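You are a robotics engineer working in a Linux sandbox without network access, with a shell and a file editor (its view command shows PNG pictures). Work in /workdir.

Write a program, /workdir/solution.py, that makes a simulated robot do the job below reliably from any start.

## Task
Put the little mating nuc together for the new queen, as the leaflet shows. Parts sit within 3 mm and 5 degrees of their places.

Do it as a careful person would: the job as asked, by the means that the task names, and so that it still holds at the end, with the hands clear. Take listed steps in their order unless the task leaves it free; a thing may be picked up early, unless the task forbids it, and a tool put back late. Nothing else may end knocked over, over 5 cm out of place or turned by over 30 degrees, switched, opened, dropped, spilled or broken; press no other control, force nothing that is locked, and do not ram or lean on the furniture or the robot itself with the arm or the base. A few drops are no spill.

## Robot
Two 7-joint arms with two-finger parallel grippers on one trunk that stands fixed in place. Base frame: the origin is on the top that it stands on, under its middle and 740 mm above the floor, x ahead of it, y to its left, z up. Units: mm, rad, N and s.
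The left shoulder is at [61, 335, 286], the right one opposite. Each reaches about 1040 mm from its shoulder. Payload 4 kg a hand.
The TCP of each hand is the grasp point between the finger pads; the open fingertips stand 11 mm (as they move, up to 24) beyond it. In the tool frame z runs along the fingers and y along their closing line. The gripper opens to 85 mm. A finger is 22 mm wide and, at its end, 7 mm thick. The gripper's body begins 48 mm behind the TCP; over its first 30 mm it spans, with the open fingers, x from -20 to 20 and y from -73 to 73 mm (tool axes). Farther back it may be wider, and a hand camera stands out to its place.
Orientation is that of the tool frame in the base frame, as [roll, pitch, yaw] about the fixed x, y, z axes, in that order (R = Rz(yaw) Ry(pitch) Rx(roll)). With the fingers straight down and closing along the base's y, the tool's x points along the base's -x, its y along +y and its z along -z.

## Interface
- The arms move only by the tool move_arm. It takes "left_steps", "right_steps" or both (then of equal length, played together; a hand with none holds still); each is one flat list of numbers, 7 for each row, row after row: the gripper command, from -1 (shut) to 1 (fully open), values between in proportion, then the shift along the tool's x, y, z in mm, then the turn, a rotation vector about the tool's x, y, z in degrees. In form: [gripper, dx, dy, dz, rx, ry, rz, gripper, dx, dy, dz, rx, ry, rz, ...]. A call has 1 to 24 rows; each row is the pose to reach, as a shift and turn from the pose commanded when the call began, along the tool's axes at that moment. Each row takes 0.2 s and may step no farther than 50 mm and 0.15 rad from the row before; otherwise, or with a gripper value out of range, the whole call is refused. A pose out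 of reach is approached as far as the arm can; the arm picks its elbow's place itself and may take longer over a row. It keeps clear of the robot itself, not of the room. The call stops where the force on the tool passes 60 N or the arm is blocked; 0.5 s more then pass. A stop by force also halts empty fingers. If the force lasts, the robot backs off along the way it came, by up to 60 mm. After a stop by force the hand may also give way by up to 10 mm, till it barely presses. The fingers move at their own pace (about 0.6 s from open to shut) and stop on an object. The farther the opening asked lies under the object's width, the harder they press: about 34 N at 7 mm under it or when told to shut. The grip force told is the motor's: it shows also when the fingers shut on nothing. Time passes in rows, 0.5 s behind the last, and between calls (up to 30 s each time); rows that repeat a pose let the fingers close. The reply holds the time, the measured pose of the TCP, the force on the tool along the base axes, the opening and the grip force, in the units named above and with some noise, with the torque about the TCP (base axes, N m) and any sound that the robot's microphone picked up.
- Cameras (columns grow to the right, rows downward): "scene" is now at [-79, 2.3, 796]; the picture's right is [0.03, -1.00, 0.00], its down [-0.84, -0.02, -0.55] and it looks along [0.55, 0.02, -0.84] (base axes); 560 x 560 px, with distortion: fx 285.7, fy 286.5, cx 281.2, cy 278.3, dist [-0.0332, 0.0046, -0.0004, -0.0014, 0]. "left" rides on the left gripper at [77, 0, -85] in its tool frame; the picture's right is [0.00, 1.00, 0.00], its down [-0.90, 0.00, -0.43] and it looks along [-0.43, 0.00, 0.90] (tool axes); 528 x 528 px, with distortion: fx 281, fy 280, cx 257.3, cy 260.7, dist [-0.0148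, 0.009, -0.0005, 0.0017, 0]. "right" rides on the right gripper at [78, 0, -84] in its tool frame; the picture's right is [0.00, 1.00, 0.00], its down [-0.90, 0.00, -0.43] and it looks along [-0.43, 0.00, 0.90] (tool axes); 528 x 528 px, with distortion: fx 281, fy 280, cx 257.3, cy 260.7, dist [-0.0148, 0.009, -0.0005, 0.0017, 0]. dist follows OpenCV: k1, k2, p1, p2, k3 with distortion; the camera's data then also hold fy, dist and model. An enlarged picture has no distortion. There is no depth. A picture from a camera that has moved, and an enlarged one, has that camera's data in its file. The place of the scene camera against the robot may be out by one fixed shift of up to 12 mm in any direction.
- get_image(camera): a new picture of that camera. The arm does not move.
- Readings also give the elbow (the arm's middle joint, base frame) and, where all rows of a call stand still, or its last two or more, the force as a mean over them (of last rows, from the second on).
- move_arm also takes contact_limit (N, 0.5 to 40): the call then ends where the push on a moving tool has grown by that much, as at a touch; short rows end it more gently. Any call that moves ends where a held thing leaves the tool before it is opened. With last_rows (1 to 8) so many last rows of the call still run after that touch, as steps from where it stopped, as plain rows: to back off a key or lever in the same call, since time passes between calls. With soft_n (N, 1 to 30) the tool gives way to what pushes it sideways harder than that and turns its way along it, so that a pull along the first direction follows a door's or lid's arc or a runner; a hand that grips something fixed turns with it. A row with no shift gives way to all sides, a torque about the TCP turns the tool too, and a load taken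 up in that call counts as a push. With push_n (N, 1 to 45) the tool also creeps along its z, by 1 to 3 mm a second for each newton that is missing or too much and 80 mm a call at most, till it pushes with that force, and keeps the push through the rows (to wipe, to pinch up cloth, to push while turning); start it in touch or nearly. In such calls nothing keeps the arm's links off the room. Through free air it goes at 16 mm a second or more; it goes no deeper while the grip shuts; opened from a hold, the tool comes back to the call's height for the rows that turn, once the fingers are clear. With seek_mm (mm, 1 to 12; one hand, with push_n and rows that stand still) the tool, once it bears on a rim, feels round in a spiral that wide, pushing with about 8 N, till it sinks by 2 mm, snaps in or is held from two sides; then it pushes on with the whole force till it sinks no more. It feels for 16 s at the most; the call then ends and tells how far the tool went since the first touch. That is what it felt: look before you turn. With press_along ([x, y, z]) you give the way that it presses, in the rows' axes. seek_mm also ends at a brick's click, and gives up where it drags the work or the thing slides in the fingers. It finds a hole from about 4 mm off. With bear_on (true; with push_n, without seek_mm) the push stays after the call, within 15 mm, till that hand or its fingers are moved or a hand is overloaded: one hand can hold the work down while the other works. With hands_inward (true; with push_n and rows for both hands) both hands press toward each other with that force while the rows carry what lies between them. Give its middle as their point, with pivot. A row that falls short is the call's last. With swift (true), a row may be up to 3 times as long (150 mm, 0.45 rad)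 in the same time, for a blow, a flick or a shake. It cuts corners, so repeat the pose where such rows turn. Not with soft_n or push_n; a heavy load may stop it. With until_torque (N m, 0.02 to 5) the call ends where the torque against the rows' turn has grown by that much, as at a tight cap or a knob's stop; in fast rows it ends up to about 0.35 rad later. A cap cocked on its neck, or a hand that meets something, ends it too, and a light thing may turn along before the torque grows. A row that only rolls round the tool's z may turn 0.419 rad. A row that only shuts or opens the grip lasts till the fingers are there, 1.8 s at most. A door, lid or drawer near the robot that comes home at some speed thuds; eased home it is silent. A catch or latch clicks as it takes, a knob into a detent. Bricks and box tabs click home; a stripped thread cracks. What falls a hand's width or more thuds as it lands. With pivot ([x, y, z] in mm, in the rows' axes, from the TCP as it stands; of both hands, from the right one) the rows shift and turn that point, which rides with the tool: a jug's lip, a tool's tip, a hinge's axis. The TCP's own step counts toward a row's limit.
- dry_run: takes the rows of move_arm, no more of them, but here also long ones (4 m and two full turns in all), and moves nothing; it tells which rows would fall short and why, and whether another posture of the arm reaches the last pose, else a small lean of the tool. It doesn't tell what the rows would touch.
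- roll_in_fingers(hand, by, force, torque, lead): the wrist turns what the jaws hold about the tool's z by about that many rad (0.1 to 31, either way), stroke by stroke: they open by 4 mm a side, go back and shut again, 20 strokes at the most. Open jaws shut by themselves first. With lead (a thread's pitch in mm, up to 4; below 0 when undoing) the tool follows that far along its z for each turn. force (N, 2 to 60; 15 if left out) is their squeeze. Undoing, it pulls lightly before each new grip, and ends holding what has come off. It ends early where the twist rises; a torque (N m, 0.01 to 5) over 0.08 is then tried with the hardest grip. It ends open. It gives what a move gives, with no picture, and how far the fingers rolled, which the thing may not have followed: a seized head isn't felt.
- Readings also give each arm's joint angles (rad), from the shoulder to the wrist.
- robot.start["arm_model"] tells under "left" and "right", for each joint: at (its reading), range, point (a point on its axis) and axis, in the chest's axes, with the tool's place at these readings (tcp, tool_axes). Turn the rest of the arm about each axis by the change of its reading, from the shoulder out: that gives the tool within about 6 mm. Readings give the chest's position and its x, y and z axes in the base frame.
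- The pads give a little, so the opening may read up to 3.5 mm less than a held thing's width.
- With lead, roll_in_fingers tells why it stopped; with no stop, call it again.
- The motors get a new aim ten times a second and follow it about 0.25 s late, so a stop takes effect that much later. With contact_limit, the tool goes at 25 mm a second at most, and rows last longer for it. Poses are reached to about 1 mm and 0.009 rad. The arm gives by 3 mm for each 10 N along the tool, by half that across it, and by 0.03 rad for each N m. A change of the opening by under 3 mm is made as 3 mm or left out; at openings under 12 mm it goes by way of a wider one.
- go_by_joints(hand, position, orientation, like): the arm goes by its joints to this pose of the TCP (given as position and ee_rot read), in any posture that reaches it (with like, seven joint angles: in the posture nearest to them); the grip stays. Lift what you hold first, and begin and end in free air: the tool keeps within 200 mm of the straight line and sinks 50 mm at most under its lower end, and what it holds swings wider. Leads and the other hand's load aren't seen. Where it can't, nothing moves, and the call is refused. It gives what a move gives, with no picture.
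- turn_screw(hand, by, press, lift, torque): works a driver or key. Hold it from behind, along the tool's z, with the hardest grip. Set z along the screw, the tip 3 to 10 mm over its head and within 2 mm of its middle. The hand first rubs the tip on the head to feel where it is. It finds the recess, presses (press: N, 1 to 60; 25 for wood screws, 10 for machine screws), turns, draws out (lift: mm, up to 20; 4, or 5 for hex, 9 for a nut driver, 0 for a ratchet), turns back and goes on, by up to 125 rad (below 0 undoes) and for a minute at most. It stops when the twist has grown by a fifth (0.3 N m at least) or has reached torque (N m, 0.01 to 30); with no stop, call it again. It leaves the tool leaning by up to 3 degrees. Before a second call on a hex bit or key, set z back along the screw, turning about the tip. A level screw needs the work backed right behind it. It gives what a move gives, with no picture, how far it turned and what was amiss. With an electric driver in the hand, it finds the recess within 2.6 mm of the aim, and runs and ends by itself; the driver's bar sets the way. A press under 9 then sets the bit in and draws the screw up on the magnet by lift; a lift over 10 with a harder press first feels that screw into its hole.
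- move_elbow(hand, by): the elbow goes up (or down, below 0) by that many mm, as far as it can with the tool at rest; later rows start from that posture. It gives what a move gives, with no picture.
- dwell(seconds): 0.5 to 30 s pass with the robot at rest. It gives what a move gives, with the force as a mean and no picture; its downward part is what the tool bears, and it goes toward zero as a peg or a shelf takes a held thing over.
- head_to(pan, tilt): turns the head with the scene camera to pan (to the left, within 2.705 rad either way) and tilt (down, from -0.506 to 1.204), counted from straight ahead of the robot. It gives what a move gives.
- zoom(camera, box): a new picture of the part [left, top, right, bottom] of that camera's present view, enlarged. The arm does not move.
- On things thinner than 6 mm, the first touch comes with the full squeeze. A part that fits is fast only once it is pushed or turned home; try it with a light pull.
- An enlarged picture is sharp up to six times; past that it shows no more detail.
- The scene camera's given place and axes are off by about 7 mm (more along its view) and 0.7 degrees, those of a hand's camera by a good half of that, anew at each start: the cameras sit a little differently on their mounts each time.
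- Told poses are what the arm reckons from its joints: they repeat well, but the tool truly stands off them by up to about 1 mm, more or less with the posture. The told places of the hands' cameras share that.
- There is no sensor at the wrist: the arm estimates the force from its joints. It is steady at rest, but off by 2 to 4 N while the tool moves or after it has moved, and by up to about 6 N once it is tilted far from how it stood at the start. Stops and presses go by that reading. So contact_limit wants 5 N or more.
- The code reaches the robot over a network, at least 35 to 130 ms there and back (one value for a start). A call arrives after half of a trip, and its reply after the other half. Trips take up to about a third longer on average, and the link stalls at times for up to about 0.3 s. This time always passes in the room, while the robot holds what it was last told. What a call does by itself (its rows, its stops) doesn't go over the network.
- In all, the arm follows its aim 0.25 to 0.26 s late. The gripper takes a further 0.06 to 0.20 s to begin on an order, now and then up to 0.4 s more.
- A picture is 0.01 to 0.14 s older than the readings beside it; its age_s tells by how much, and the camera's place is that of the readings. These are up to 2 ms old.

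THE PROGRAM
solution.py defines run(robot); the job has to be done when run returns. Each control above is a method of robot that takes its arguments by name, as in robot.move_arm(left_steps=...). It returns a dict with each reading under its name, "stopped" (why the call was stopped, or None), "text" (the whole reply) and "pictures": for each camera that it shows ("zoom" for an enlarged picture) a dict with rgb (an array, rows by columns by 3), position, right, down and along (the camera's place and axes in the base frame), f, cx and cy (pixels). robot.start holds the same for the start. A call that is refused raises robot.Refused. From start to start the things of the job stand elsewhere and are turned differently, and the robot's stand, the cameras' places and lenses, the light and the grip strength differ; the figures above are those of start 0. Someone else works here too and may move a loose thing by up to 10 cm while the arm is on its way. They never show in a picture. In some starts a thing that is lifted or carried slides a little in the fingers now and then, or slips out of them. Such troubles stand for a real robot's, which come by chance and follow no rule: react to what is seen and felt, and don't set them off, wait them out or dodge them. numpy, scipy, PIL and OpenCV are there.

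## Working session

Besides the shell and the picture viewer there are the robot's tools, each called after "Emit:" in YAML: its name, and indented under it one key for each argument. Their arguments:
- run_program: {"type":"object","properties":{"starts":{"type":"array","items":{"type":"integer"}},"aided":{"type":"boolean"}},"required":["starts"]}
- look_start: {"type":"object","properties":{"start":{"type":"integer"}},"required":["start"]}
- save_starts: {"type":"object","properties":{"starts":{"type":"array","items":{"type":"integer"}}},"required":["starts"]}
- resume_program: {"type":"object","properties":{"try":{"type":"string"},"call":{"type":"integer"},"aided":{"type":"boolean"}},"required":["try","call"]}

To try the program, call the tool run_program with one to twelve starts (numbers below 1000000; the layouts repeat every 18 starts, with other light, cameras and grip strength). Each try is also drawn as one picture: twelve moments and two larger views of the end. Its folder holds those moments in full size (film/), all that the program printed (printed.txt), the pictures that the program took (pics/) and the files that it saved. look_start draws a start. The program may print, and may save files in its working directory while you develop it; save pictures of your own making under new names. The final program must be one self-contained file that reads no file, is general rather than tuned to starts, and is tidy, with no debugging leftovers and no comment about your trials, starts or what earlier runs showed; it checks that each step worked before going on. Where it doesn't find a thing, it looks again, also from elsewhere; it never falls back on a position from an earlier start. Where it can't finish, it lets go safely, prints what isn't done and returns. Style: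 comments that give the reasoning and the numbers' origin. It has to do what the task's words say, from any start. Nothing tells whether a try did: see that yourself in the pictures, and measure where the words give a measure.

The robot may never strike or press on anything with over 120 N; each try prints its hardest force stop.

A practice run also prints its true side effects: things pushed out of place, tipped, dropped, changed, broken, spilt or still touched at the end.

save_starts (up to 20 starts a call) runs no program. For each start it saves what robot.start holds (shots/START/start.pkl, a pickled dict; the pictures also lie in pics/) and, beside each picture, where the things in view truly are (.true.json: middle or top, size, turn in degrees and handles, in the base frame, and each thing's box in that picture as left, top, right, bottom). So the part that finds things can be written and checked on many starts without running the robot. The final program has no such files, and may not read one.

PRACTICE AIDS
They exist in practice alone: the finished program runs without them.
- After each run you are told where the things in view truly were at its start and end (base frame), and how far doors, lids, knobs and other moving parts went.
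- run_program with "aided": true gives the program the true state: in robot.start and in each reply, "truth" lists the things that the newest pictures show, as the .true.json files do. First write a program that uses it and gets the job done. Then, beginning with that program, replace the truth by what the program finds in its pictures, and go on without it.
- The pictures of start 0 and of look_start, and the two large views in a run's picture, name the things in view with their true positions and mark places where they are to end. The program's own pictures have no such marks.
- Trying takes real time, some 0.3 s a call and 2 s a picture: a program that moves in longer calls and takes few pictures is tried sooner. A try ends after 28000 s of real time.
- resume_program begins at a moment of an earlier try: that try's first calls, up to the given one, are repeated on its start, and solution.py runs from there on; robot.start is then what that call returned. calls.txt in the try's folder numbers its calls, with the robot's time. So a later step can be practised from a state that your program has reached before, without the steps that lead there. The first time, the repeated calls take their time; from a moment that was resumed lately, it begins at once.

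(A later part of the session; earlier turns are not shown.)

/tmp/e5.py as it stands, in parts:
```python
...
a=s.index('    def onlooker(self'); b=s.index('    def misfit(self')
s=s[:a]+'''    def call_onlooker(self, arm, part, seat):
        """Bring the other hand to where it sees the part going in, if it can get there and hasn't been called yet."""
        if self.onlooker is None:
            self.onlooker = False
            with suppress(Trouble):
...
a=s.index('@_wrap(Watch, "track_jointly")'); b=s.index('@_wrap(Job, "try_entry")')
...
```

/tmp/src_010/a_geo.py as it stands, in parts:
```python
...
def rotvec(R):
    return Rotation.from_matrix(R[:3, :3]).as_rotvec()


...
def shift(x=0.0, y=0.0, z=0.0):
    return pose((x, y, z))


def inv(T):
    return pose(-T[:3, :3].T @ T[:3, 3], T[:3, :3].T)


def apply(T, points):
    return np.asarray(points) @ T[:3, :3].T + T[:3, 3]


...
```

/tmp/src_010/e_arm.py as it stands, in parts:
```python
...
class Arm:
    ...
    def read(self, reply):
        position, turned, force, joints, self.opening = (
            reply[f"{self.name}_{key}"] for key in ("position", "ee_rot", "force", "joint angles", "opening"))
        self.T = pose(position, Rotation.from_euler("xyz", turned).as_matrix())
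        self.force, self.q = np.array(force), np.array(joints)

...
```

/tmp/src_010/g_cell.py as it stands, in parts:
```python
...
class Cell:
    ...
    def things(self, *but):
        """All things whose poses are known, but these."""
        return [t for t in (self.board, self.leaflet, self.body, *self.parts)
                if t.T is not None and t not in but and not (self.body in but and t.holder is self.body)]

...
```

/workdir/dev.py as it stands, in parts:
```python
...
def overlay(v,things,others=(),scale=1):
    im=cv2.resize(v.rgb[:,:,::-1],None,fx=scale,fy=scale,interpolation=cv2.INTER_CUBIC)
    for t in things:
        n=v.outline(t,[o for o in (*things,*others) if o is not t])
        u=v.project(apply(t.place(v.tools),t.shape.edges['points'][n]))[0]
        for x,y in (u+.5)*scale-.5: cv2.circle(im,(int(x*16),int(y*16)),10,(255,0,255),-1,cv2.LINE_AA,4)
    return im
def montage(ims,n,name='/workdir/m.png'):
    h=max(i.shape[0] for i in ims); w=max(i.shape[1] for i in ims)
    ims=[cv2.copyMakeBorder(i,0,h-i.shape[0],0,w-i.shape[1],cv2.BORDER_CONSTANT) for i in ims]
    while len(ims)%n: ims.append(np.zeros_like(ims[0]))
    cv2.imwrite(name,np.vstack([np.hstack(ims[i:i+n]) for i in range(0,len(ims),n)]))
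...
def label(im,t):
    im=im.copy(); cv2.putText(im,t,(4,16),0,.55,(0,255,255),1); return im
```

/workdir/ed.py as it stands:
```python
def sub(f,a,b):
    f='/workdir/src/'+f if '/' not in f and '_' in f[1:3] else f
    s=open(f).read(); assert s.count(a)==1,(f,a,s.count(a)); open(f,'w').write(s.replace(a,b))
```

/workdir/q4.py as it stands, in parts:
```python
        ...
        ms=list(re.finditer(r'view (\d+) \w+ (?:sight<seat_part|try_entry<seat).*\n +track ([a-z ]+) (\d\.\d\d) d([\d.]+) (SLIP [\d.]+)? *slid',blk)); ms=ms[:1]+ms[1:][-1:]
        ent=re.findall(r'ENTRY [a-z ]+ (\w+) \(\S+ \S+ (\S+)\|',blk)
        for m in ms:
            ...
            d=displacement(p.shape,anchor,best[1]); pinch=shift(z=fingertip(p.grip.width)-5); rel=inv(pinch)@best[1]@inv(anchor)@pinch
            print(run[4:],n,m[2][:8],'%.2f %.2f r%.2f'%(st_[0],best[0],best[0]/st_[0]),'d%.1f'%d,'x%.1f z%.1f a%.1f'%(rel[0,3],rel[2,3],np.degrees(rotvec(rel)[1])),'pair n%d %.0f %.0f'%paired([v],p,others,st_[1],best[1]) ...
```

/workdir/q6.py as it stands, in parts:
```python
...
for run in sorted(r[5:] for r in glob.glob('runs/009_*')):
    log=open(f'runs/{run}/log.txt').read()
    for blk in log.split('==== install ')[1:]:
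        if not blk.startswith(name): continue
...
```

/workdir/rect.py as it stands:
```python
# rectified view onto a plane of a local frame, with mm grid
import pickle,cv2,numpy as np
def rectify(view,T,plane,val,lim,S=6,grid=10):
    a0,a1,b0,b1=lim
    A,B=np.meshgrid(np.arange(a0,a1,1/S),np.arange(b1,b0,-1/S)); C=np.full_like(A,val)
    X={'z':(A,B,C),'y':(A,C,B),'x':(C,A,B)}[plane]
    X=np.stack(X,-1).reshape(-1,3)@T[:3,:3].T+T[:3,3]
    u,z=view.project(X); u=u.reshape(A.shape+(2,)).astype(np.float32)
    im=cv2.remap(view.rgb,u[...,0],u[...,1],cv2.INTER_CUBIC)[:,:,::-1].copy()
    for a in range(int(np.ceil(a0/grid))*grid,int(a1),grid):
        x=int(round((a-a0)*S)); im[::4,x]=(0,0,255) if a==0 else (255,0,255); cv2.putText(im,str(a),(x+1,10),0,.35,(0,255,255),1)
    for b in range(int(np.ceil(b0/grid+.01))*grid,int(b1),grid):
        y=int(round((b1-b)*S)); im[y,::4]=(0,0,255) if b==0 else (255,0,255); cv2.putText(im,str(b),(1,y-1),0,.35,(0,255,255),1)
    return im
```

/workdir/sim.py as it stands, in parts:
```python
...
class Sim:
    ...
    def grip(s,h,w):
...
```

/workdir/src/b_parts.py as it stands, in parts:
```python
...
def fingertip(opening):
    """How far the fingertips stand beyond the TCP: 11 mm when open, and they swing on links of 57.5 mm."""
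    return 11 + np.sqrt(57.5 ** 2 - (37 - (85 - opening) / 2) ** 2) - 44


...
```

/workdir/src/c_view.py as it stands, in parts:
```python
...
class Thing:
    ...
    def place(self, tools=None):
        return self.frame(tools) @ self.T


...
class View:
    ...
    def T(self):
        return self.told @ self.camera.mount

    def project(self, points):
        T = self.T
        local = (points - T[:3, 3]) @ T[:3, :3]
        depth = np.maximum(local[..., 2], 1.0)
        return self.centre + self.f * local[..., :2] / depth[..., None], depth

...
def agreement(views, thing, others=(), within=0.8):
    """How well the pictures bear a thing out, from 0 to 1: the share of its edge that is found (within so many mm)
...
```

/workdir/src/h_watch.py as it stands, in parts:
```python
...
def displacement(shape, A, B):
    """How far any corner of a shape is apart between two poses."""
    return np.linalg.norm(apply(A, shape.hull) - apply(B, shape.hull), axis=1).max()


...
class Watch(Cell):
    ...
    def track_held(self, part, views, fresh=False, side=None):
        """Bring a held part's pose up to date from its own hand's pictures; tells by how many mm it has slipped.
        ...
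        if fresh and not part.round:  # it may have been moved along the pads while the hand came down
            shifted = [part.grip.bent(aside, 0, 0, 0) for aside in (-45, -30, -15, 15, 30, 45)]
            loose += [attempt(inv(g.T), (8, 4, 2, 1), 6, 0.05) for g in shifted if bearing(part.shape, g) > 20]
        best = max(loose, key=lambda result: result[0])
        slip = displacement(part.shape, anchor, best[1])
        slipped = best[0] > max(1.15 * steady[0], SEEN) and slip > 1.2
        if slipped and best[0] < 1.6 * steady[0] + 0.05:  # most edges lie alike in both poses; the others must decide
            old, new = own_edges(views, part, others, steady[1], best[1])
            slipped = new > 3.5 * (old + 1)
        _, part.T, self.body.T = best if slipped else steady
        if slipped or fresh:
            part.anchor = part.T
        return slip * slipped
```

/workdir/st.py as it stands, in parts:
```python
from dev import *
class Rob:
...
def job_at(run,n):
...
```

```bash
cd /workdir; export OMP_NUM_THREADS=1 OPENBLAS_NUM_THREADS=1; cat > q7.py <<'E'
# replay each single-camera track_held of stored runs in which a slip was or is now found
from st import *
import re
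for run in sys.argv[1:]:
    log=open(f'runs/{run}/log.txt').read()
    for blk in log.split('==== install ')[1:]:
        ent=re.findall(r'ENTRY [a-z ]+ (\w+) \(\S+ \S+ (\S+)\|',blk)
        for m in list(re.finditer(r'view (\d+) \w+ (sight|try_entry)\S*\n +track ([a-z ]+) (\d\.\d\d) d([\d.]+) (SLIP [\d.]+)? *slid',blk))[:6]:
            n=int(m[1]); job,v=job_at(run,n); p=[q for q in job.parts if q.held][0]; p.T=p.anchor=A=v.state[3+job.parts.index(p)][0]
            s=job.track_held(p,[v]); pinch=shift(z=fingertip(p.grip.width)-5); rel=inv(pinch)@p.T@inv(A)@pinch
            if s or m[6]: print(run[9:],n,m[2][:3],m[3][:8],'old',m[4],m[6],'new %.2f %.1f'%(agreement([v],p,job.things(p)),s),'x%.1f z%.1f a%.1f'%(rel[0,3],rel[2,3],np.degrees(rotvec(rel)[1])),*[a[0]+b for a,b in ent[:3]],flush=True)
E
R=($(ls runs | grep "^0\(08\|09\|10\)_")); timeout 560 python q7.py ${R[@]:0:19} > /tmp/a.txt 2>&1 & timeout 560 python q7.py ${R[@]:19} > /tmp/b.txt 2>&1; wait; cat /tmp/a.txt /tmp/b.txt
```

```text
22 41 sig comb fra old 0.28 SLIP 6.9 new 0.17 0.0 x-0.1 z-0.1 a-0.0 T-0.2
23 89 sig cork old 0.42 None new 0.46 2.6 x0.5 z-1.5 a3.4 T-0.3
23 96 sig cell plu old 0.24 SLIP 12.0 new 0.20 0.0 x0.1 z0.1 a-0.0 T-0.0
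24 96 sig cell plu old 0.27 SLIP 11.8 new 0.32 0.0 x0.1 z0.0 a-0.0 T-0.5
25 55 sig entrance old 0.49 SLIP 4.5 new 0.49 4.5 x0.5 z1.3 a2.9 T-0.2
26 96 sig cell plu old 0.26 SLIP 4.4 new 0.27 0.0 x-0.2 z-0.1 a-0.0 T1.4
29 96 sig cell plu old 0.33 SLIP 12.6 new 0.38 0.0 x0.1 z-0.0 a-0.0 T-0.9
31 64 sig vent sli old 0.21 SLIP 2.1 new 0.14 0.0 x0.1 z0.0 a-0.0 T-3.0
32 20 sig feeder old 0.58 SLIP 4.7 new 0.58 4.7 x0.3 z4.4 a0.5 T0.0
no q for right
32 64 sig vent sli old 0.40 SLIP 2.7 new 0.40 3.5 x0.8 z3.0 a0.5 T0.4
19 93 try vent sli old 0.25 SLIP 6.9 new 0.15 0.0 x-0.1 z-0.0 a0.0 F-5.9 F4.6 F-2.6
19 94 sig vent sli old 0.35 SLIP 6.0 new 0.35 6.0 x4.3 z-2.0 a-5.0 F-5.9 F4.6 F-2.6
19 110 try vent sli old 0.26 SLIP 3.5 new 0.15 0.0 x0.1 z0.1 a0.0 F-5.9 F4.6 F-2.6
19 124 sig entrance old 0.35 SLIP 5.5 new 0.35 5.9 x1.1 z3.8 a2.3 T0.3
19 148 try cell plu old 0.19 SLIP 23.8 new 0.27 0.0 x0.1 z0.1 a0.0 F7.4 F6.7 F6.1
19 149 sig cell plu old 0.25 SLIP 21.6 new 0.22 0.0 x0.1 z0.1 a-0.0 F7.4 F6.7 F6.1
19 154 try cell plu old 0.25 SLIP 22.9 new 0.28 0.0 x-0.0 z-0.0 a0.0 F7.4 F6.7 F6.1
19 160 try cell plu old 0.21 SLIP 21.3 new 0.28 0.0 x-0.0 z-0.0 a0.0 F7.4 F6.7 F6.1
19 228 sig cell plu old 0.31 SLIP 23.7 new 0.47 24.3 x-5.5 z1.6 a56.1 F11.8 T2.1
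19 423 try cork old 0.18 SLIP 11.2 new 0.27 7.9 x1.3 z3.8 a14.1 F5.4
27 210 try cell plu old 0.23 SLIP 24.7 new 0.28 0.0 x0.1 z0.1 a-0.0 F8.1 F8.4 F9.1
27 211 sig cell plu old 0.26 SLIP 22.0 new 0.40 22.7 x-5.1 z-0.0 a50.0 F8.1 F8.4 F9.1
27 216 try cell plu old 0.23 SLIP 24.3 new 0.26 0.0 x0.2 z0.3 a0.0 F8.1 F8.4 F9.1
27 222 try cell plu old 0.22 SLIP 24.1 new 0.25 0.0 x0.2 z0.3 a0.0 F8.1 F8.4 F9.1
28 97 try vent sli old 0.35 SLIP 1.4 new 0.27 0.0 x-0.0 z0.0 a0.0 T-2.0
33 12 sig queen ex old 0.36 None new 0.44 5.1 x0.2 z5.0 a0.1 F4.5 F4.4 F4.4
33 14 sig queen ex old 0.40 None new 0.43 4.9 x0.1 z4.9 a-0.0 F4.5 F4.4 F4.4
33 17 sig queen ex old 0.36 None new 0.44 5.0 x0.1 z5.0 a0.1 F4.5 F4.4 F4.4
33 19 sig queen ex old 0.40 None new 0.44 5.0 x0.1 z5.0 a-0.1 F4.5 F4.4 F4.4
33 178 sig crown bo old 0.69 SLIP 8.8 new 0.70 10.0 x-0.8 z2.4 a3.1 F5.4 F5.2 F5.4
no q for left
no q for left
no q for left
no q for left
36 57 sig comb fra old 0.72 SLIP 10.3 new 0.48 0.0 x-0.0 z0.0 a-0.0 F6.5 F11.3 T0.8
36 199 try roof old 0.58 SLIP 2.7 new 0.57 0.0 x0.2 z0.6 a0.0 T-1.8
43 21 sig feeder old 0.57 SLIP 5.1 new 0.57 5.1 x0.2 z4.8 a-0.5 F-1.3 T-0.3
43 30 try feeder old 0.23 SLIP 5.1 new 0.17 0.0 x0.1 z0.1 a0.0 F-1.3 T-0.3
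```

```bash
cd /workdir; export OMP_NUM_THREADS=1 OPENBLAS_NUM_THREADS=1; cat > q8.py <<'E'
exec(open('dev.py').read()); exec(open('st.py').read().replace('from dev import *',''))
_o=own_edges; ims=[]
def own_edges(views,thing,others,A,B):
    r=_o(views,thing,others,A,B); print('  own',r,'d%.1f'%displacement(thing.shape,A,B))
    for T in (A,B):
        thing.T=T; v=views[-1]; im=overlay(v,[thing],others,2); c,dep=v.project(apply(thing.place(v.tools),thing.shape.middle)); rr=2*(thing.shape.radius*1.3+15)*v.f/dep
        ims.append(label(cv2.warpAffine(im,np.array([[200/rr,0,200-2*c[0]*200/rr],[0,200/rr,200-2*c[1]*200/rr]]),(400,400)),'%d %.2f'%(v.n,agreement(views,thing,others))))
    return r
for run,n in (('009_start22',41),('010_start36',57),('009_start31',64),('010_start19',93)):
    job,v=job_at(run,n); p=[q for q in job.parts if q.held][0]; p.T=p.anchor=A=v.state[3+job.parts.index(p)][0]
    print(run,n,job.track_held(p,[v]))
montage(ims,4)
E
python q8.py; python lg.py 009_start22 | head -6;  python lg.py 010_start36 | head -8
```

```text
  own [1.79 3.66] d7.0
009_start22 41 0.0
  own [0.13 3.77] d7.9
010_start36 57 0.0
009_start31 64 0.0
  own [3.43 4.74] d6.9
010_start19 93 0.0
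0 queen excluder t 92 132 entries 5 
1 feeder t 136 170 entries 4 
2 comb frame t 173 186 entries 0 'the comb frame has left the fingers'
3 comb frame t 188 214 entries 4 
4 comb frame t 217 249 entries 6 
5 comb frame t 253 296 entries 4 
0 queen excluder t 74 116 entries 4 
1 feeder t 119 131 entries 0 'the feeder has left the fingers'
2 feeder t 135 186 entries 3 
3 comb frame t 190 221 entries 3 
4 comb frame t 224 248 entries 3 
5 comb frame t 254 319 entries 13 
6 vent slide t 323 400 entries 3 
7 entrance slide t 404 473 entries 3 
```

View /workdir/m.png

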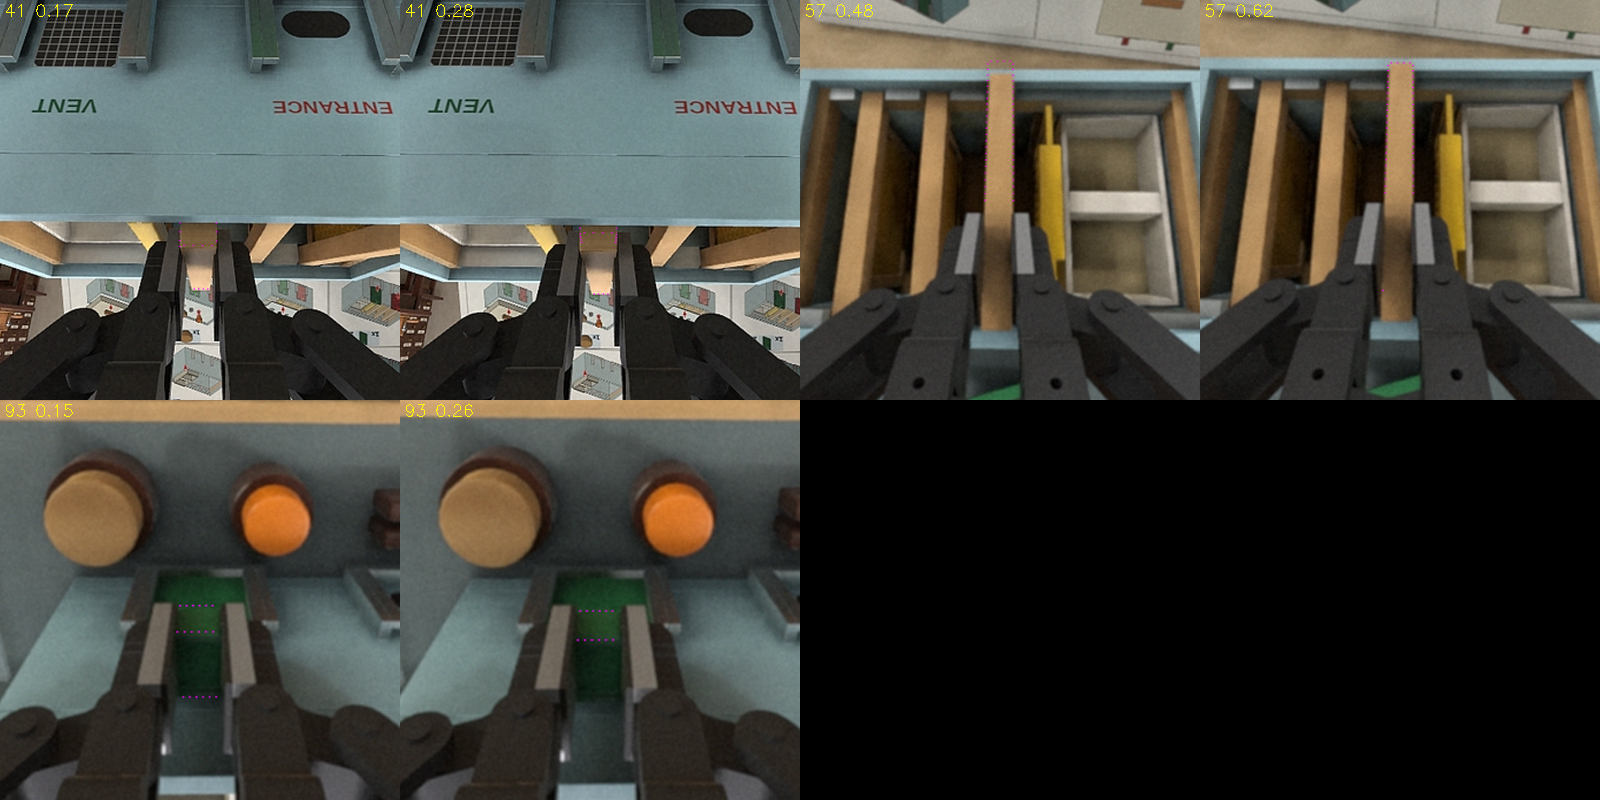

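```bash
cd /workdir; export OMP_NUM_THREADS=1 OPENBLAS_NUM_THREADS=1; python - <<'E'
from ed import sub
sub('h_watch.py','slipped = new > 3.5 * (old + 1)','slipped = new > 3 * old + 2.5')
E
python lg.py 010_start43 8-8 40 all | cut -c1-220;  python lg.py 010_start43 10-12 40 all | cut -c1-220 | tail -22
```

```text
vent slide
#209 t388 r travel<go_and_see n=4 err [-0. 0.8 -0.8] 0.55 F [ 1.6 -0.3 0.4] o85.2  v76r
#212 t399 r travel<go_and_see n=38 err [ 0. 0.2 -0.8] 0.28 F [ 0.7 1.1 -1.4] o85.2  v77r
 best vent slide spot 0.69 0.55 0.54 0.52 0.50 0.50 0.03 0.01 (571.3 64.1 31.6|90.9 -0.5 -10.2)
#214 t403 r travel<go_and_see n=8 err [ 0.3 -0.5 0.3] 0.35 F [ 1.6 -0.1 0. ] o85.2  v78r
#216 t407 r travel<go_and_see n=8 err [-0.7 -0.6 0.6] 0.23 F [-0.2 0.5 -0.6] o85.2  v79r
#218 t410 r travel<go_and_see n=4 err [ 1.2 0.8 -0.7] 0.46 F [0.5 0.6 0. ] o85.2  v80r
 best vent slide inspect 0.65 0.64 0.11 0.11 (570.9 63.9 32.7|90.8 -0.8 -10.0)
 best vent slide inspect 0.65 0.52 0.46 0.11 (570.9 63.9 32.7|90.8 -0.8 -10.0)
== plan vent slide right w 48 64 cost 4.4 (2.0 13.1 46.8|-172.0 70.0 90.0) lean 22 8.8s
#220 t425 r travel<park<plan_or_tidy n=11 err [ 2. -0.3 0.3] 0.32 F [ 1.1 -0.4 -1.4] o85.2 
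!!!! Trouble('the right hand has no way to the vent slide')

#274 t534 r travel<park<free_arm_for n=10 err [0.3 0.4 0.1] 0.36 F [ 0.3 1. -0.9] o85.2 
#275 t537 l travel<go_and_see n=12 err [-0.4 -0.1 -0.9] 0.25 F [-0.2 0.2 1.4] o85.2  v100l
#277 t540 l travel<go_and_see n=8 err [-0.2 0.2 2. ] 0.52 F [-0.1 0.7 -0.3] o85.2  v101l
#279 t543 l travel<park n=7 err [ 0.5 -2.2 -0.1] 0.61 F [-0.7 0.1 1.2] o85.2  v102s
 best vent slide spot 0.46 0.36 0.31 0.16 0.16 0.05 0.01 0.00 (571.3 63.8 31.8|91.1 -0.4 -10.1)
#281 t550 l travel<go_and_see n=11 err [1.4 1.6 2.5] 0.57 F [ 0.4 0.4 -1.3] o85.2  v103l
#283 t554 l travel<go_and_see n=16 err [0.2 0.2 0.1] 0.42 F [-1.4 0.5 1.9] o85.2  v104l
#285 t557 l travel<go_and_see n=8 err [0.4 0.5 0.6] 0.38 F [-1.6 -0.8 2. ] o85.2  v105l
 best vent slide inspect 0.60 0.45 0.42 0.08 (570.5 64.4 32.8|91.8 -1.8 -10.0)
 best vent slide inspect 0.60 0.45 0.42 0.08 (570.5 64.4 32.8|91.8 -1.8 -10.0)
== plan vent slide right w 48 64 cost 4.4 (2.0 13.1 46.8|-172.0 70.0 90.0) lean 23 9.6s
#287 t572 l travel<park n=9 err [ 1.1 -0.6 -0.8] 0.29 F [-0.7 0.1 1.3] o85.2 
!!!! Trouble('the right hand has no way to the vent slide')

vent slide
== plan vent slide right w 48 64 cost 4.4 (2.0 13.1 46.8|-172.0 70.0 90.0) lean 23 12.9s
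!!!! Trouble('the right hand has no way to the vent slide')

vent slide
== plan vent slide right w 48 64 cost 4.4 (2.0 13.1 46.8|-172.0 70.0 90.0) lean 23 8.4s
!!!! Trouble('the right hand has no way to the vent slide')
```

```bash
cd /workdir; ls; wc -l src/*.py; cat build.py
```

```text
body.pkl
build.py
c1.py
c2.py
c3.py
c4.py
c5.py
cal1.pkl
cal13.pkl
cal2.pkl
cal4.pkl
cal7.pkl
col.pkl
data.py
dbg.py
dev.py
dimfit.py
drop.py
e1.py
ed.py
lg.py
lib0.py
lib1.py
m.png
m1.png
mont.py
mos.py
nd.py
ov.py
ov1.py
p1.py
p10.py
p2.py
p3.py
p4.py
p5.py
p6.py
p7.py
p8.py
p9.py
pics
q1.py
q2.py
q3.py
q4.py
q5.py
q6.py
q7.py
q8.py
rect.py
ri.py
rp.py
rs.py
runs
shots
sim.py
solution.py
src
st.py
start0
t1.py
t10.py
t11.py
t12.py
t2.py
t20.py
t21.py
t22.py
t23.py
t24.py
t25.py
t26.py
t3.py
t4.py
t5.py
t6.py
t7.py
t8.py
t9.py
tab.py
x1.py
    19 src/00_head.py
   247 src/a_geo.py
   130 src/b_parts.py
   288 src/c_view.py
   196 src/d_find.py
    95 src/e_arm.py
   124 src/f_grips.py
   257 src/g_cell.py
   232 src/h_watch.py
   498 src/i_job.py
  2086 total
import glob,sys
s=''.join(open(f).read() for f in sorted(glob.glob('/workdir/src/*.py')))
if 'final' not in sys.argv: s+='\n\n'+open('/workdir/dbg.py').read()+''.join(open(f).read() for f in sys.argv[1:])
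open('/workdir/solution.py','w').write(s); print(len(s.splitlines()),'lines')
```

```bash
cd /workdir; cat src/i_job.py
```

```text
# ---------------------------------------------------------------- the job

STEEPEST = 52  # degrees of lean; with more, the gripper's body comes down to the things around
HOVER = 55  # mm back from a grip, where the hand stops for a last look
TRIES = 7  # at one part


class Job(Watch):
    def __init__(self, robot):
        super().__init__(robot)
        self.restless = 0  # failed tries at the present part; each makes the next choice of grip more random
        self.onlooker = None  # the other hand while it watches a part go in; False if it can't
        self.finishes = {}  # for each arm, what last_grips has worked out in the present try

    # ---- planning

    def at_stop(self, seat, stop, held):
        """The tool's pose for a part (held: its pose in the tool frame) at an offset from its seat."""
        return self.body.T @ pose(stop) @ seat @ inv(held)

    def strain(self, arm, tool):
        """The cost of a tool pose: for its lean, and for being near the ends of the arm's reach."""
        if lean(tool) > STEEPEST or not (arm.might_reach(tool) and arm.might_reach(backed(tool, HOVER))):
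            return np.inf
        span = np.linalg.norm(apply(tool, (0, 0, -310)) - arm.points[1])
        return lean(tool) / 40 + max(span - 640, 360 - span, 0) / 40

    def room(self, part, T, tool, width, more):
        """The gap around a gripper that comes up to a part at T, opened by so much more than its width, and shuts."""
        others = self.things(part) + [self.mast]
        coming = [self.gap(backed(tool, by), min(width + more, 85), others) for by in (0, 12, 30, HOVER)]
        # The part itself only has to pass between jaws that are open by 2 mm a side, so its gap is scaled up.
        own = [9 * self.gap(backed(tool, by), width + 4, [Thing(part.shape, T)]) - 3 for by in (0, 12)]
        return min(self.gap(tool, width, others), *coming, *own)

    def room_at_seat(self, part, seat, held, width):
        """The gap around the gripper as it lets go at the seat and leaves, and around the part just above the nuc."""
        tool = self.at_stop(seat, (0, 0, 0), held)
        others, loose = self.things(part) + [self.mast], self.things(part, self.body) + [self.mast]
        above = self.gap(self.at_stop(seat, part.stops[1], held), width, loose, Thing(part.shape, held))
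        return min(above, *(self.gap(backed(tool, by), width + RELEASE, others) for by in (0, 15, HOVER)))

    def way_in(self, arm, part, seat, held, width, start, q):
        """Rows that carry a part to its first stop, if the arm can also go on from there to the seat."""
        poses = [self.at_stop(seat, stop, held) for stop in (part.stops[0], (0, 0, 0))]
        way = self.route(arm, poses[0], start, q, Thing(part.shape, held), part, width)
        if way and arm.follow(way[1], rows_between(*poses) + rows_between(poses[1], backed(poses[1], HOVER))):
            return way[0]
        return None

    def lifted(self, part, tool, grip):
        """Straight up from a grip till the part is clear of its rack or whatever it lies among."""
        for by in range(25, 140, 15):
            if self.gap(raised(tool, by), grip.width, self.things(part), Thing(part.shape, inv(grip.T))) > 8:
                break
        return raised(tool, by)

    def way_to_grip(self, arm, part, grip, opening):
        """Rows to just short of a grip, if the arm can also take the part up; with the pose and the joints then."""
        tool = part.T @ grip.T
        hover, up = backed(tool, HOVER), self.lifted(part, tool, grip)
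        way = self.route(arm, hover, opening=opening)
        course = way and arm.follow(way[1], rows_between(hover, tool) + rows_between(tool, up))
        return course and (way[0], up, course[-1])

    def side_by_side(self, first, second):
        """The gap between the grippers of two grips on one part, while one comes and the other goes."""
        up = shift(z=1000)  # away from the table
        return min(self.gap(up @ backed(moving.T, by), min(moving.width + 12, 85),
                            [Thing(gripper_shape(round(still.width)), up @ still.T)])
                   for moving, still in ((first, second), (second, first)) for by in (0, 25))

    def last_grips(self, arm, part, beside=None, least=5):
        """The grips with which this arm can put the part in, as (cost, grip), the cheap ones first. If the other
        hand's grip is given, only those that leave the least gap to that hand."""
        def strains(grip):
            return np.array([self.strain(arm, self.body.T @ seat @ grip.T) for seat in part.seats])

        def works(grip):
            costs = strains(grip)
            holds = [(part, part.seats[i], inv(grip.T), grip.width) for i in np.argsort(costs)[:3] if costs[i] < np.inf]
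            with self.imagined(self.other(arm), *self.other(arm).home):
                return any(self.room_at_seat(*hold) > -0.5 and self.way_in(arm, *hold, *arm.home) for hold in holds)

        if arm not in self.finishes:
            options = [(grip.cost + strains(grip).min(), grip) for grip in part.grips]
            self.finishes[arm] = sorted(options, key=lambda option: option[0])[:80], lru_cache(None)(works)
        options, checked = self.finishes[arm]
        for cost, grip in options:
            if cost < np.inf and (gap := self.side_by_side(beside, grip) if beside else 20) > least and checked(grip):
                yield cost + max(20 - gap, 0) / 8, grip

    def bent_grips(self, part):
        """For a part in a tight spot: its roomiest grips, bent in random steps for as long as the room grows."""
        def merit(grip):
            tool = part.T @ grip.T
            if lean(tool) > STEEPEST or bearing(part.shape, grip) < 30:
                return -np.inf
            return min(self.room(part, part.T, tool, grip.width, 8), 5)

        found = []
        for grip in sorted(part.grips, key=merit)[-10:]:
            best, amounts = merit(grip), np.zeros(4)
            for size in np.geomspace(1, 0.25, 70):
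                tried = amounts + RANDOM.normal(0, size, 4) * (6, 1, 10, 4)
                if (gained := merit(grip.bent(*tried))) > best:
                    best, amounts = gained, tried
            found.append(grip.bent(*amounts))
        return found

    def plan_pick(self, part, pressed):
        """The hand, the grip and the opening to take a part up with, for putting it in or else for handing it over;
        or None. When pressed, it bends the grips, asks for less room, and may take the part just to lay it down."""
        choice = part.grips + self.bent_grips(part) if pressed else part.grips
        least = 1 - 0.5 * self.restless if pressed else 1.2

        @lru_cache(None)
        def pick_cost(grip):
            """The cost of the tight room, and by how much the jaws open beyond the width: 16 mm, or else 8."""
            gaps = [(self.room(part, part.T, part.T @ grip.T, grip.width, more), more) for more in (16, 8)]
            return min((max(6 - gap, 0) / 2 + (more < 16) if gap > least else np.inf, more) for gap, more in gaps)

        @lru_cache(None)
        def seat_cost(grip, number):
            gap = self.room_at_seat(part, part.seats[number], inv(grip.T), grip.width)
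            return max(2 - gap, 0) if gap > -0.5 else np.inf

        def takeover_cost(arm, grip):
            return next(self.last_grips(self.other(arm), part, grip), [15 if pressed else np.inf])[0]

        options = []
        for arm, grip in itertools.product(self.arms.values(), choice):
            tool = part.T @ grip.T
            cost = grip.cost + self.strain(arm, tool) + apart(arm.T, tool) / 1000 + angle(arm.T, tool) / 400
            cost += 1.5 * self.restless * RANDOM.random()
            options.append((cost + 6, arm, grip, None))
            for number, seat in enumerate(part.seats):
                there = self.body.T @ seat @ grip.T
                options.append((cost + self.strain(arm, there) + angle(tool, there) / 400, arm, grip, number))
        # Best first: the costly checks are made only for an option that is still the cheapest without them.
        queue = [(cost, i, False) for i, (cost, *_) in enumerate(options) if cost < np.inf]
        heapq.heapify(queue)
        while queue:
            cost, i, checked = heapq.heappop(queue)
            _, arm, grip, number = options[i]
            extra, more = pick_cost(grip)
            if not checked:
                if extra < np.inf:
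                    extra += takeover_cost(arm, grip) if number is None else seat_cost(grip, number)
                if extra < np.inf:
                    heapq.heappush(queue, (cost + extra, i, True))
                continue
            with self.imagined(self.other(arm), *self.other(arm).parked):
                opening = min(grip.width + more, 85)
                for start in ((arm.T, arm.q), arm.home):
                    with self.imagined(arm, *start):
                        way = self.way_to_grip(arm, part, grip, opening)
                    if way and (number is None or any(
                            self.way_in(arm, part, part.seats[number], inv(grip.T), grip.width, *onward)
                            for onward in (way[1:], arm.home))):
                        return arm, grip, opening
        return None

    def plan_entry(self, arm, part):
        """The seat for the part as this hand holds it and the rows to its first stop, or None."""
        tools = [self.at_stop(seat, (0, 0, 0), part.T) for seat in part.seats]
        costs = [self.strain(arm, tool) + angle(arm.T, tool) / 400 + self.restless * RANDOM.random() for tool in tools]
        for i in np.argsort(costs):
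            if costs[i] < np.inf and self.room_at_seat(part, part.seats[i], part.T, part.grip.width) > -1.5:
                rows = self.way_in(arm, part, part.seats[i], part.T, part.grip.width, arm.T, arm.q)
                if rows:
                    return part.seats[i], rows
        return None

    def plan_meeting(self, giver, part):
        """The other hand's grip, and the giver's rows to a pose in the air where the hands lean toward each other."""
        taker, options = self.other(giver), []
        # Both arms reach these places. One beside the nuc is better, for what falls into the nuc is hard to get out.
        places = np.array([(x, y, z) for x, z in ((380, 270), (470, 270), (560, 250), (420, 380))
                           for y in (0, 150, -150)])
        beside = BODY.distance(apply(inv(self.body.T), places) * (1, 1, 0))
        places = list(zip(places, np.clip(80 - beside, 0, 80) / 30 + (places[:, 2] + np.abs(places[:, 1]) / 2) / 200))
        for cost, grip in itertools.islice(self.last_grips(taker, part, Grip(inv(part.T), part.grip.width, 0), 3), 12):
            second = part.T @ grip.T
            across, down = unit(EZ - second[:3, 2]), unit(EZ + second[:3, 2] + 1e-3 * EX)
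            R = Rotation.align_vectors([-giver.side * EY, -EZ], [across, down], [10, 1])[0].as_matrix()
            for (place, risk), yaw, pitch in itertools.product(places, (0, 25, -25),
                                                               (0, 25, -25, 50, -50, 90, -90, 135, -135, 180)):
                T = pose(place) @ turn(EZ, yaw) @ turn(EY, pitch) @ pose(R=R) @ pose(-second[:3, 3] / 2)
                steepest = max(lean(T), lean(T @ second))
                if steepest < 110 and giver.might_reach(T) and taker.might_reach(T @ second):
                    effort = steepest / 30 + abs(yaw) / 60 + angle(giver.T, T) / 300 + risk
                    options.append((cost + effort + self.restless * RANDOM.random(), grip, T))
        for _, grip, T in sorted(options, key=lambda option: option[0])[:200]:
            way = self.route(giver, T)
            if way and giver.follow(way[1], rows_between(T, backed(T, 70))):
                with self.imagined(giver, T, way[1]):
                    tool = T @ part.T @ grip.T
                    second = self.route(taker, backed(tool, HOVER), opening=grip.width + 12)
                    if second and taker.follow(second[1], rows_between(backed(tool, HOVER), tool)):
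                        return grip, way[0]
        return None

    def plan_laying(self, arm, part):
        """Rows to 12 mm over a free spot of the board, best of all so that one hand can take the part from there to
        its seat; or None."""
        others = self.obstacles(arm)
        spots = apply(self.board.T, [(x, y, MAT) for x in range(-380, 381, 40) for y in range(-120, 121, 40)])
        around = [Thing(RACKS, self.board.T)] + [t for t in others if t is not self.board]
        room = np.min([t.shape.distance(apply(inv(t.place(self.tools())), spots + 10 * EZ)) for t in around], 0)
        room = np.minimum(room - part.shape.radius, 70)  # with that much around it, a part can be taken in any way
        last = [(a, *found) for a in self.arms.values() for found in itertools.islice(self.last_grips(a, part), 8)]
        rests = [pose(R=R) for R in sorted(part.shape.rests, key=lambda R: lean(pose(R=R) @ inv(part.T)))[:2]]
        # If the hand can't lie that flat, the part is set on an edge and tips over the rest of the way.
        flat = rests[0] @ inv(part.T)
        tipped = [turn(np.cross(flat[:3, 2], -EZ), lean(flat) - 35) @ rests[0]] if lean(flat) > 35 else []
        options = []
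        for R, i, yaw in itertools.product(rests + tipped, np.argsort(-room)[:50], range(0, 360, 60)):
            T = turn(EZ, yaw) @ R
            corners = apply(T, part.shape.hull)
            T = pose(spots[i] - (*corners[:, :2].mean(0), corners[:, 2].min())) @ T
            tool = T @ inv(part.T)
            if arm.might_reach(tool):
                onward = min([cost + self.strain(a, T @ grip.T) for a, cost, grip in last] + [6])
                onward = 12 if tipped and R is tipped[0] else onward
                far = np.linalg.norm(spots[i] - middle_of(self.body))
                options.append((min(self.strain(arm, tool), 5) + onward + far / 300 - room[i] / 15, raised(tool, 12)))
        free = (tool for _, tool in sorted(options, key=lambda option: option[0])
                if self.gap(tool, part.grip.width + 12, others, part) > 10)
        return next((way[0] for tool in itertools.islice(free, 40) if (way := self.route(arm, tool))), None)

    # ---- doing

    def close_on(self, arm, part, grip, T):
        """Feel the way to a grip on a part at T and shut the jaws; they must stop at the part's width."""
        tool, opening = T @ grip.T, arm.asked
        self.play(arm, rows_between(arm.T, backed(tool, 22), mm=17))
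        goal = unturned(tool, arm.T, fingertip(grip.width) * EZ)
        if self.feel_to(arm, goal, start=backed(goal, 22)) and (apart(arm.T, goal) < 1.2 or self.feel_to(arm, goal)):
            self.jaws(arm, 0)
            if max(grip.width - 4, 0.8) < arm.opening < grip.width + 2.5:
                part.holder, part.grip, part.views = arm.name, grip, []
                part.T = part.anchor = pinched(part, inv(arm.T) @ T)
                return
            self.jaws(arm, opening)
        self.play(arm, rows_between(arm.T, backed(tool, HOVER), mm=20))
        raise Trouble(f"the {arm.name} hand got no proper grip on the {part.name}")

    def pick(self, part):
        plan = self.plan_pick(part, pressed=False) or self.plan_pick(part, pressed=True)
        if plan is None:
            part.sure = False
            raise Trouble(f"there is no way to take the {part.name} and put it in")
        arm, grip, opening = plan
        self.park(self.other(arm))
        way = self.plan_or_tidy(arm, self.way_to_grip, part, grip, opening)
        if not way:
            raise Trouble(f"the {arm.name} hand has no way to the {part.name}")
        arm.asked = opening
        self.travel(arm, way[0][-1], way[0])
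        part.sure = False
        before = part.T
        score = self.track(part, part.views + [self.look(arm, middle_of(part), part.shape.radius + 25)])
        if score < SEEN * (1 if part.views else 2) or displacement(part.shape, before, part.T) > 7:
            raise Trouble(f"the {part.name} is not where it was")
        if self.room(part, part.T, part.T @ grip.T, grip.width, opening - grip.width) < -0.5 * self.restless:
            raise Trouble(f"there is no room for the fingers at the {part.name}")
        self.close_on(arm, part, grip, part.T)
        up = self.lifted(part, arm.T, grip)
        if not self.feel_to(arm, raised(arm.T, 15), force=18):
            self.let_go(arm, part, opening)
            raise Trouble(f"the {part.name} is caught on something")
        self.travel(arm, up, rows_between(arm.T, up, mm=25))
        self.track_held(part, [self.look(arm)], fresh=True)

    def let_go(self, arm, part, opening):
        """Open so far and draw back; once the fingers are clear they open fully, to be out of the camera's way."""
        part.T, part.holder, part.sure = part.place(self.tools()), None, False
        self.jaws(arm, opening)
        clear, away = backed(arm.T, 14), backed(arm.T, HOVER)
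        room = self.gap(away, 85, self.obstacles(arm)) > 10
        self.play(arm, [clear] + rows_between(clear, away, mm=25) + [away], then_open=85 if room else None)

    def hand_over(self, giver, part):
        """Pass the part to the other hand in the air, into a grip by which it can be put in."""
        taker = self.other(giver)
        self.park(taker)
        plan = self.plan_or_tidy(giver, self.plan_meeting, part)
        if plan is None:
            self.set_down(giver, part)
            raise Trouble(f"the {part.name} can't be put in as it was held")
        grip, rows = plan
        self.travel(giver, rows[-1], rows)
        self.track_held(part, [self.look(giver)])
        taker.asked = min(grip.width + 12, 85)
        seen = Thing(part.shape, part.place(self.tools()))  # the part as the taker's own camera places it
        self.travel(taker, backed(seen.T @ grip.T, HOVER))
        if self.track(seen, [self.look(taker, middle_of(seen), part.shape.radius + 25)], part) < SEEN / 2:
            self.park(taker)
            self.set_down(giver, part)
            raise Trouble(f"the {part.name} is not held as was thought")
        opening = part.grip.width + 12
        self.close_on(taker, part, grip, seen.T)
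        self.jaws(giver, opening)
        self.play(giver, rows_between(giver.T, backed(giver.T, 70), mm=20))
        self.park(giver)
        self.track_held(part, [self.look(taker)], fresh=True)

    def set_down(self, arm, part):
        rows = self.plan_or_tidy(arm, self.plan_laying, part)
        if not rows:
            raise Trouble(f"there is no place to lay the {part.name} down")
        self.travel(arm, rows[-1], rows)
        self.feel_to(arm, raised(rows[-1], -13), mm=2)
        self.let_go(arm, part, part.grip.width + 12)

    def call_onlooker(self, arm, part, seat):
        """Bring the other hand to where it sees the part going in, if it can get there and hasn't been called yet."""
        if self.onlooker is None:
            self.onlooker = False
            with suppress(Trouble):
                points = apply(self.body.T @ raised(seat, part.stops[1][2]), part.shape.hull)
                self.go_and_see(self.other(arm), points, (), (65, 55, 75), (300, 360), [part, self.body], 35)
                self.onlooker = self.other(arm)

    def sight(self, arm, part, seat, close=False):
        """Measure the held part and the body in the same pictures, so that the camera's own errors cancel."""
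        key, anchor, before = apply(part.place(self.tools()), part.key), part.anchor, self.body.T
        views = [self.look(arm, key, 70)] if close and part.shape.radius < 100 else []
        views.append(self.look(arm))
        if not self.onlooker and self.track_held(part, views) > 2.5:  # so large a slip needs two eyes to measure it
            self.call_onlooker(arm, part, seat)
            if self.onlooker:
                part.anchor = anchor
        side = self.onlooker and self.look(self.onlooker, middle_of(self.body) + 40 * EZ, 170)
        # A body that was moved far fits in many wrong places; it needs a proper search.
        score = self.track(self.body, [side] if side else views)
        self.body.sure = score > 0.75 * SEEN and displacement(BODY, before, self.body.T) < 7
        if not self.body.sure:
            raise Trouble("the nuc body is not where it was")
        if side:
            self.track_held(part, views, side=side)

    def misfit(self, part, lower=0):
        """How far a part, set so many mm lower, is from its seat, where 1 is the task's 3 mm or 5 degrees."""
        T = raised(inv(self.body.T) @ part.place(self.tools()), -lower)
        return min(max(np.linalg.norm(apply(T, part.shape.middle) - apply(seat, part.shape.middle)) / 3,
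                       (tilt(T) if part.round else angle(T, seat)) / 5) for seat in part.seats)

    def try_entry(self, arm, part, seat, stops, nudge):
        """Lower the part from stop to stop, setting it right on the way; tells whether it got home."""
        def tool(stop):
            return unturned(self.at_stop(seat, stop + nudge, part.T), arm.T, apply(part.T, part.key))

        def lower(above, stop, force=7, mm=3):
            return self.feel_to(arm, tool(stop), force, mm, tool(above)) and arm.T[2, 3] < tool(stop)[2, 3] + 1.5

        above = stops[0]
        for number, stop in enumerate(stops[1:]):
            if not lower(above, stop, mm=3 if number else 5):
                return False
            self.sight(arm, part, seat, close=not number)
            off = apply(arm.T @ part.T, part.key) - apply(tool(stop) @ part.T, part.key)
            if number and displacement(part.shape, arm.T @ part.T, tool(stop) @ part.T) > 3:
                return False  # a corner is caught, and the part turns in the fingers
            above = stop
            if not number and (np.linalg.norm(off[:2]) > 0.6 or angle(arm.T, tool(stop)) > 0):
                above = stop - 3 * EZ  # the last free millimetres serve to set it right
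                lower(stop, above)
        # A part that is home stops the hand within a millimetre or two of where it should, or slips a little.
        if lower(above, 3 * EZ, part.push, 3 if above[2] < 30 else 5):
            lower(3 * EZ, -5 * EZ, part.push, 1.5)
        reached = (inv(self.body.T) @ arm.T @ part.T)[2, 3] - seat[2, 3]
        if not -3.7 < reached < 2.2:
            return False
        self.track_held(part, [self.look(arm)])  # it may have stayed behind while the fingers slid on
        return self.misfit(part, reached) < 0.9

    def rise_to(self, arm, part, seat, stop):
        """Straight up, till the part is at least as high as this stop."""
        rise = self.at_stop(seat, stop, part.T)[2, 3] - arm.T[2, 3]
        if rise > 0:
            self.play(arm, rows_between(arm.T, raised(arm.T, rise), mm=10))

    def seat_part(self, arm, part, seat):
        """Try the entry till it works: three times as measured, then a little to each side. Tells whether it did."""
        stops, self.onlooker = part.stops, None
        nudges = [0 * EX] * 3 + [mm * sign * way for mm in (0.8, 1.6) for way in part.nudges for sign in (1, -1)]
        for count, nudge in enumerate(nudges):
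            # The roof hides the body from the hand that holds it; and two eyes may do what one has failed at.
            if count == (0 if part.shape is ROOF or self.restless else 2):
                self.call_onlooker(arm, part, seat)
            for _ in range(3):
                self.sight(arm, part, seat)
                goal = self.at_stop(seat, stops[0], part.T)
                if displacement(part.shape, arm.T @ part.T, goal @ part.T) < 4:
                    break
                if self.room_at_seat(part, seat, part.T, part.grip.width) < -1.5:
                    return False
                self.feel_to(arm, goal)
            if self.try_entry(arm, part, seat, stops, nudge):
                return True
            stops = [part.stops[1] + 6 * EZ] + part.stops[1:]
            self.rise_to(arm, part, seat, stops[0])
        return False

    def insert(self, arm, part, seat, rows):
        self.travel(arm, rows[-1], rows)
        try:
            if not self.seat_part(arm, part, seat):
                self.body.sure = False
                raise Trouble(f"the {part.name} does not go in")
        except Trouble:
            if part.held:
                self.rise_to(arm, part, seat, part.stops[0])
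            raise
        self.let_go(arm, part, part.grip.width + RELEASE)
        # The touch has told that it is in. It could still have come up with the fingers, or fallen over.
        view = self.look(arm)
        self.track(self.body, [view])
        part.T = placed = self.body.T @ seat
        there, in_sight = agreement([view], part, self.things()), len(view.outline(part, self.things(part))) > 60
        best = self.track(part, [view])
        if in_sight and (best < SEEN / 2 or (self.misfit(part) > 0.8 and there < 0.75 * best)):
            raise Trouble(f"the {part.name} may not sit right")
        part.T = placed

    def install(self, part):
        self.find(self.body)
        self.finishes.clear()
        if part.held and self.restless and self.restless % 2 == 0:  # this hold has had its chances
            self.set_down(self.arms[part.holder], part)
        if not part.held:
            self.find(part, afresh=self.restless in (1, 4))
            if self.misfit(part) < 3 and part.views:
                self.track(self.body, part.views)
            if self.misfit(part) < 0.85:
                return
            self.pick(part)
        self.park(self.other(self.arms[part.holder]))
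        plan = self.plan_or_tidy(self.arms[part.holder], self.plan_entry, part)
        if plan is None:
            self.hand_over(self.arms[part.holder], part)
            plan = self.plan_or_tidy(self.arms[part.holder], self.plan_entry, part)
        if plan is None:
            raise Trouble(f"there is no way to the {part.name}'s place")
        self.insert(self.arms[part.holder], part, *plan)

    def get_bearings(self):
        """Survey the table, anew if that goes wrong; tells whether it worked."""
        for _ in range(3):
            for thing in (self.board, self.leaflet, self.body, *self.parts):
                thing.T = None
            try:
                self.survey()
                return True
            except Exception as trouble:
                print(f"Looking again: {trouble}")
        return False

    def work_through(self, step):
        """Put in the parts of one step; one that can't be taken now waits for the others. Returns those left."""
        left, failures = list(step), {part: 0 for part in step}
        while left and failures[left[0]] < TRIES:
            part = left[0]
            self.restless = max(failures[part] - 1, 0)
            try:
                self.install(part)
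            except Exception as trouble:  # a refused call or a fit that breaks down is a failed try like any other
                print(f"Trying again: {trouble}")
                failures[part] += 1
                if not part.held:
                    left.append(left.pop(0))
                continue
            part.T, part.holder = inv(self.body.T) @ part.T, self.body
            left.remove(part)
            print(f"The {part.name} is in.")
        return left

    def clear_away(self):
        """Lay down what is still held and take both hands away."""
        for arm in self.arms.values():
            for action in (lambda: self.load(arm) and self.set_down(arm, self.load(arm)), lambda: self.park(arm)):
                try:
                    action()
                except (Trouble, self.robot.Refused) as trouble:
                    print(f"While clearing away: {trouble}")


def run(robot):
    job = Job(robot)
    if job.get_bearings():
        for step in job.steps:
            if job.work_through(step):  # a part is left out, and the next step would shut it out for good
                break
    job.clear_away()
    missing = [part.name for part in job.parts if part.holder is not job.body]
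    print("Not done: " + ", ".join(missing) if missing else "The nuc is put together.")
```

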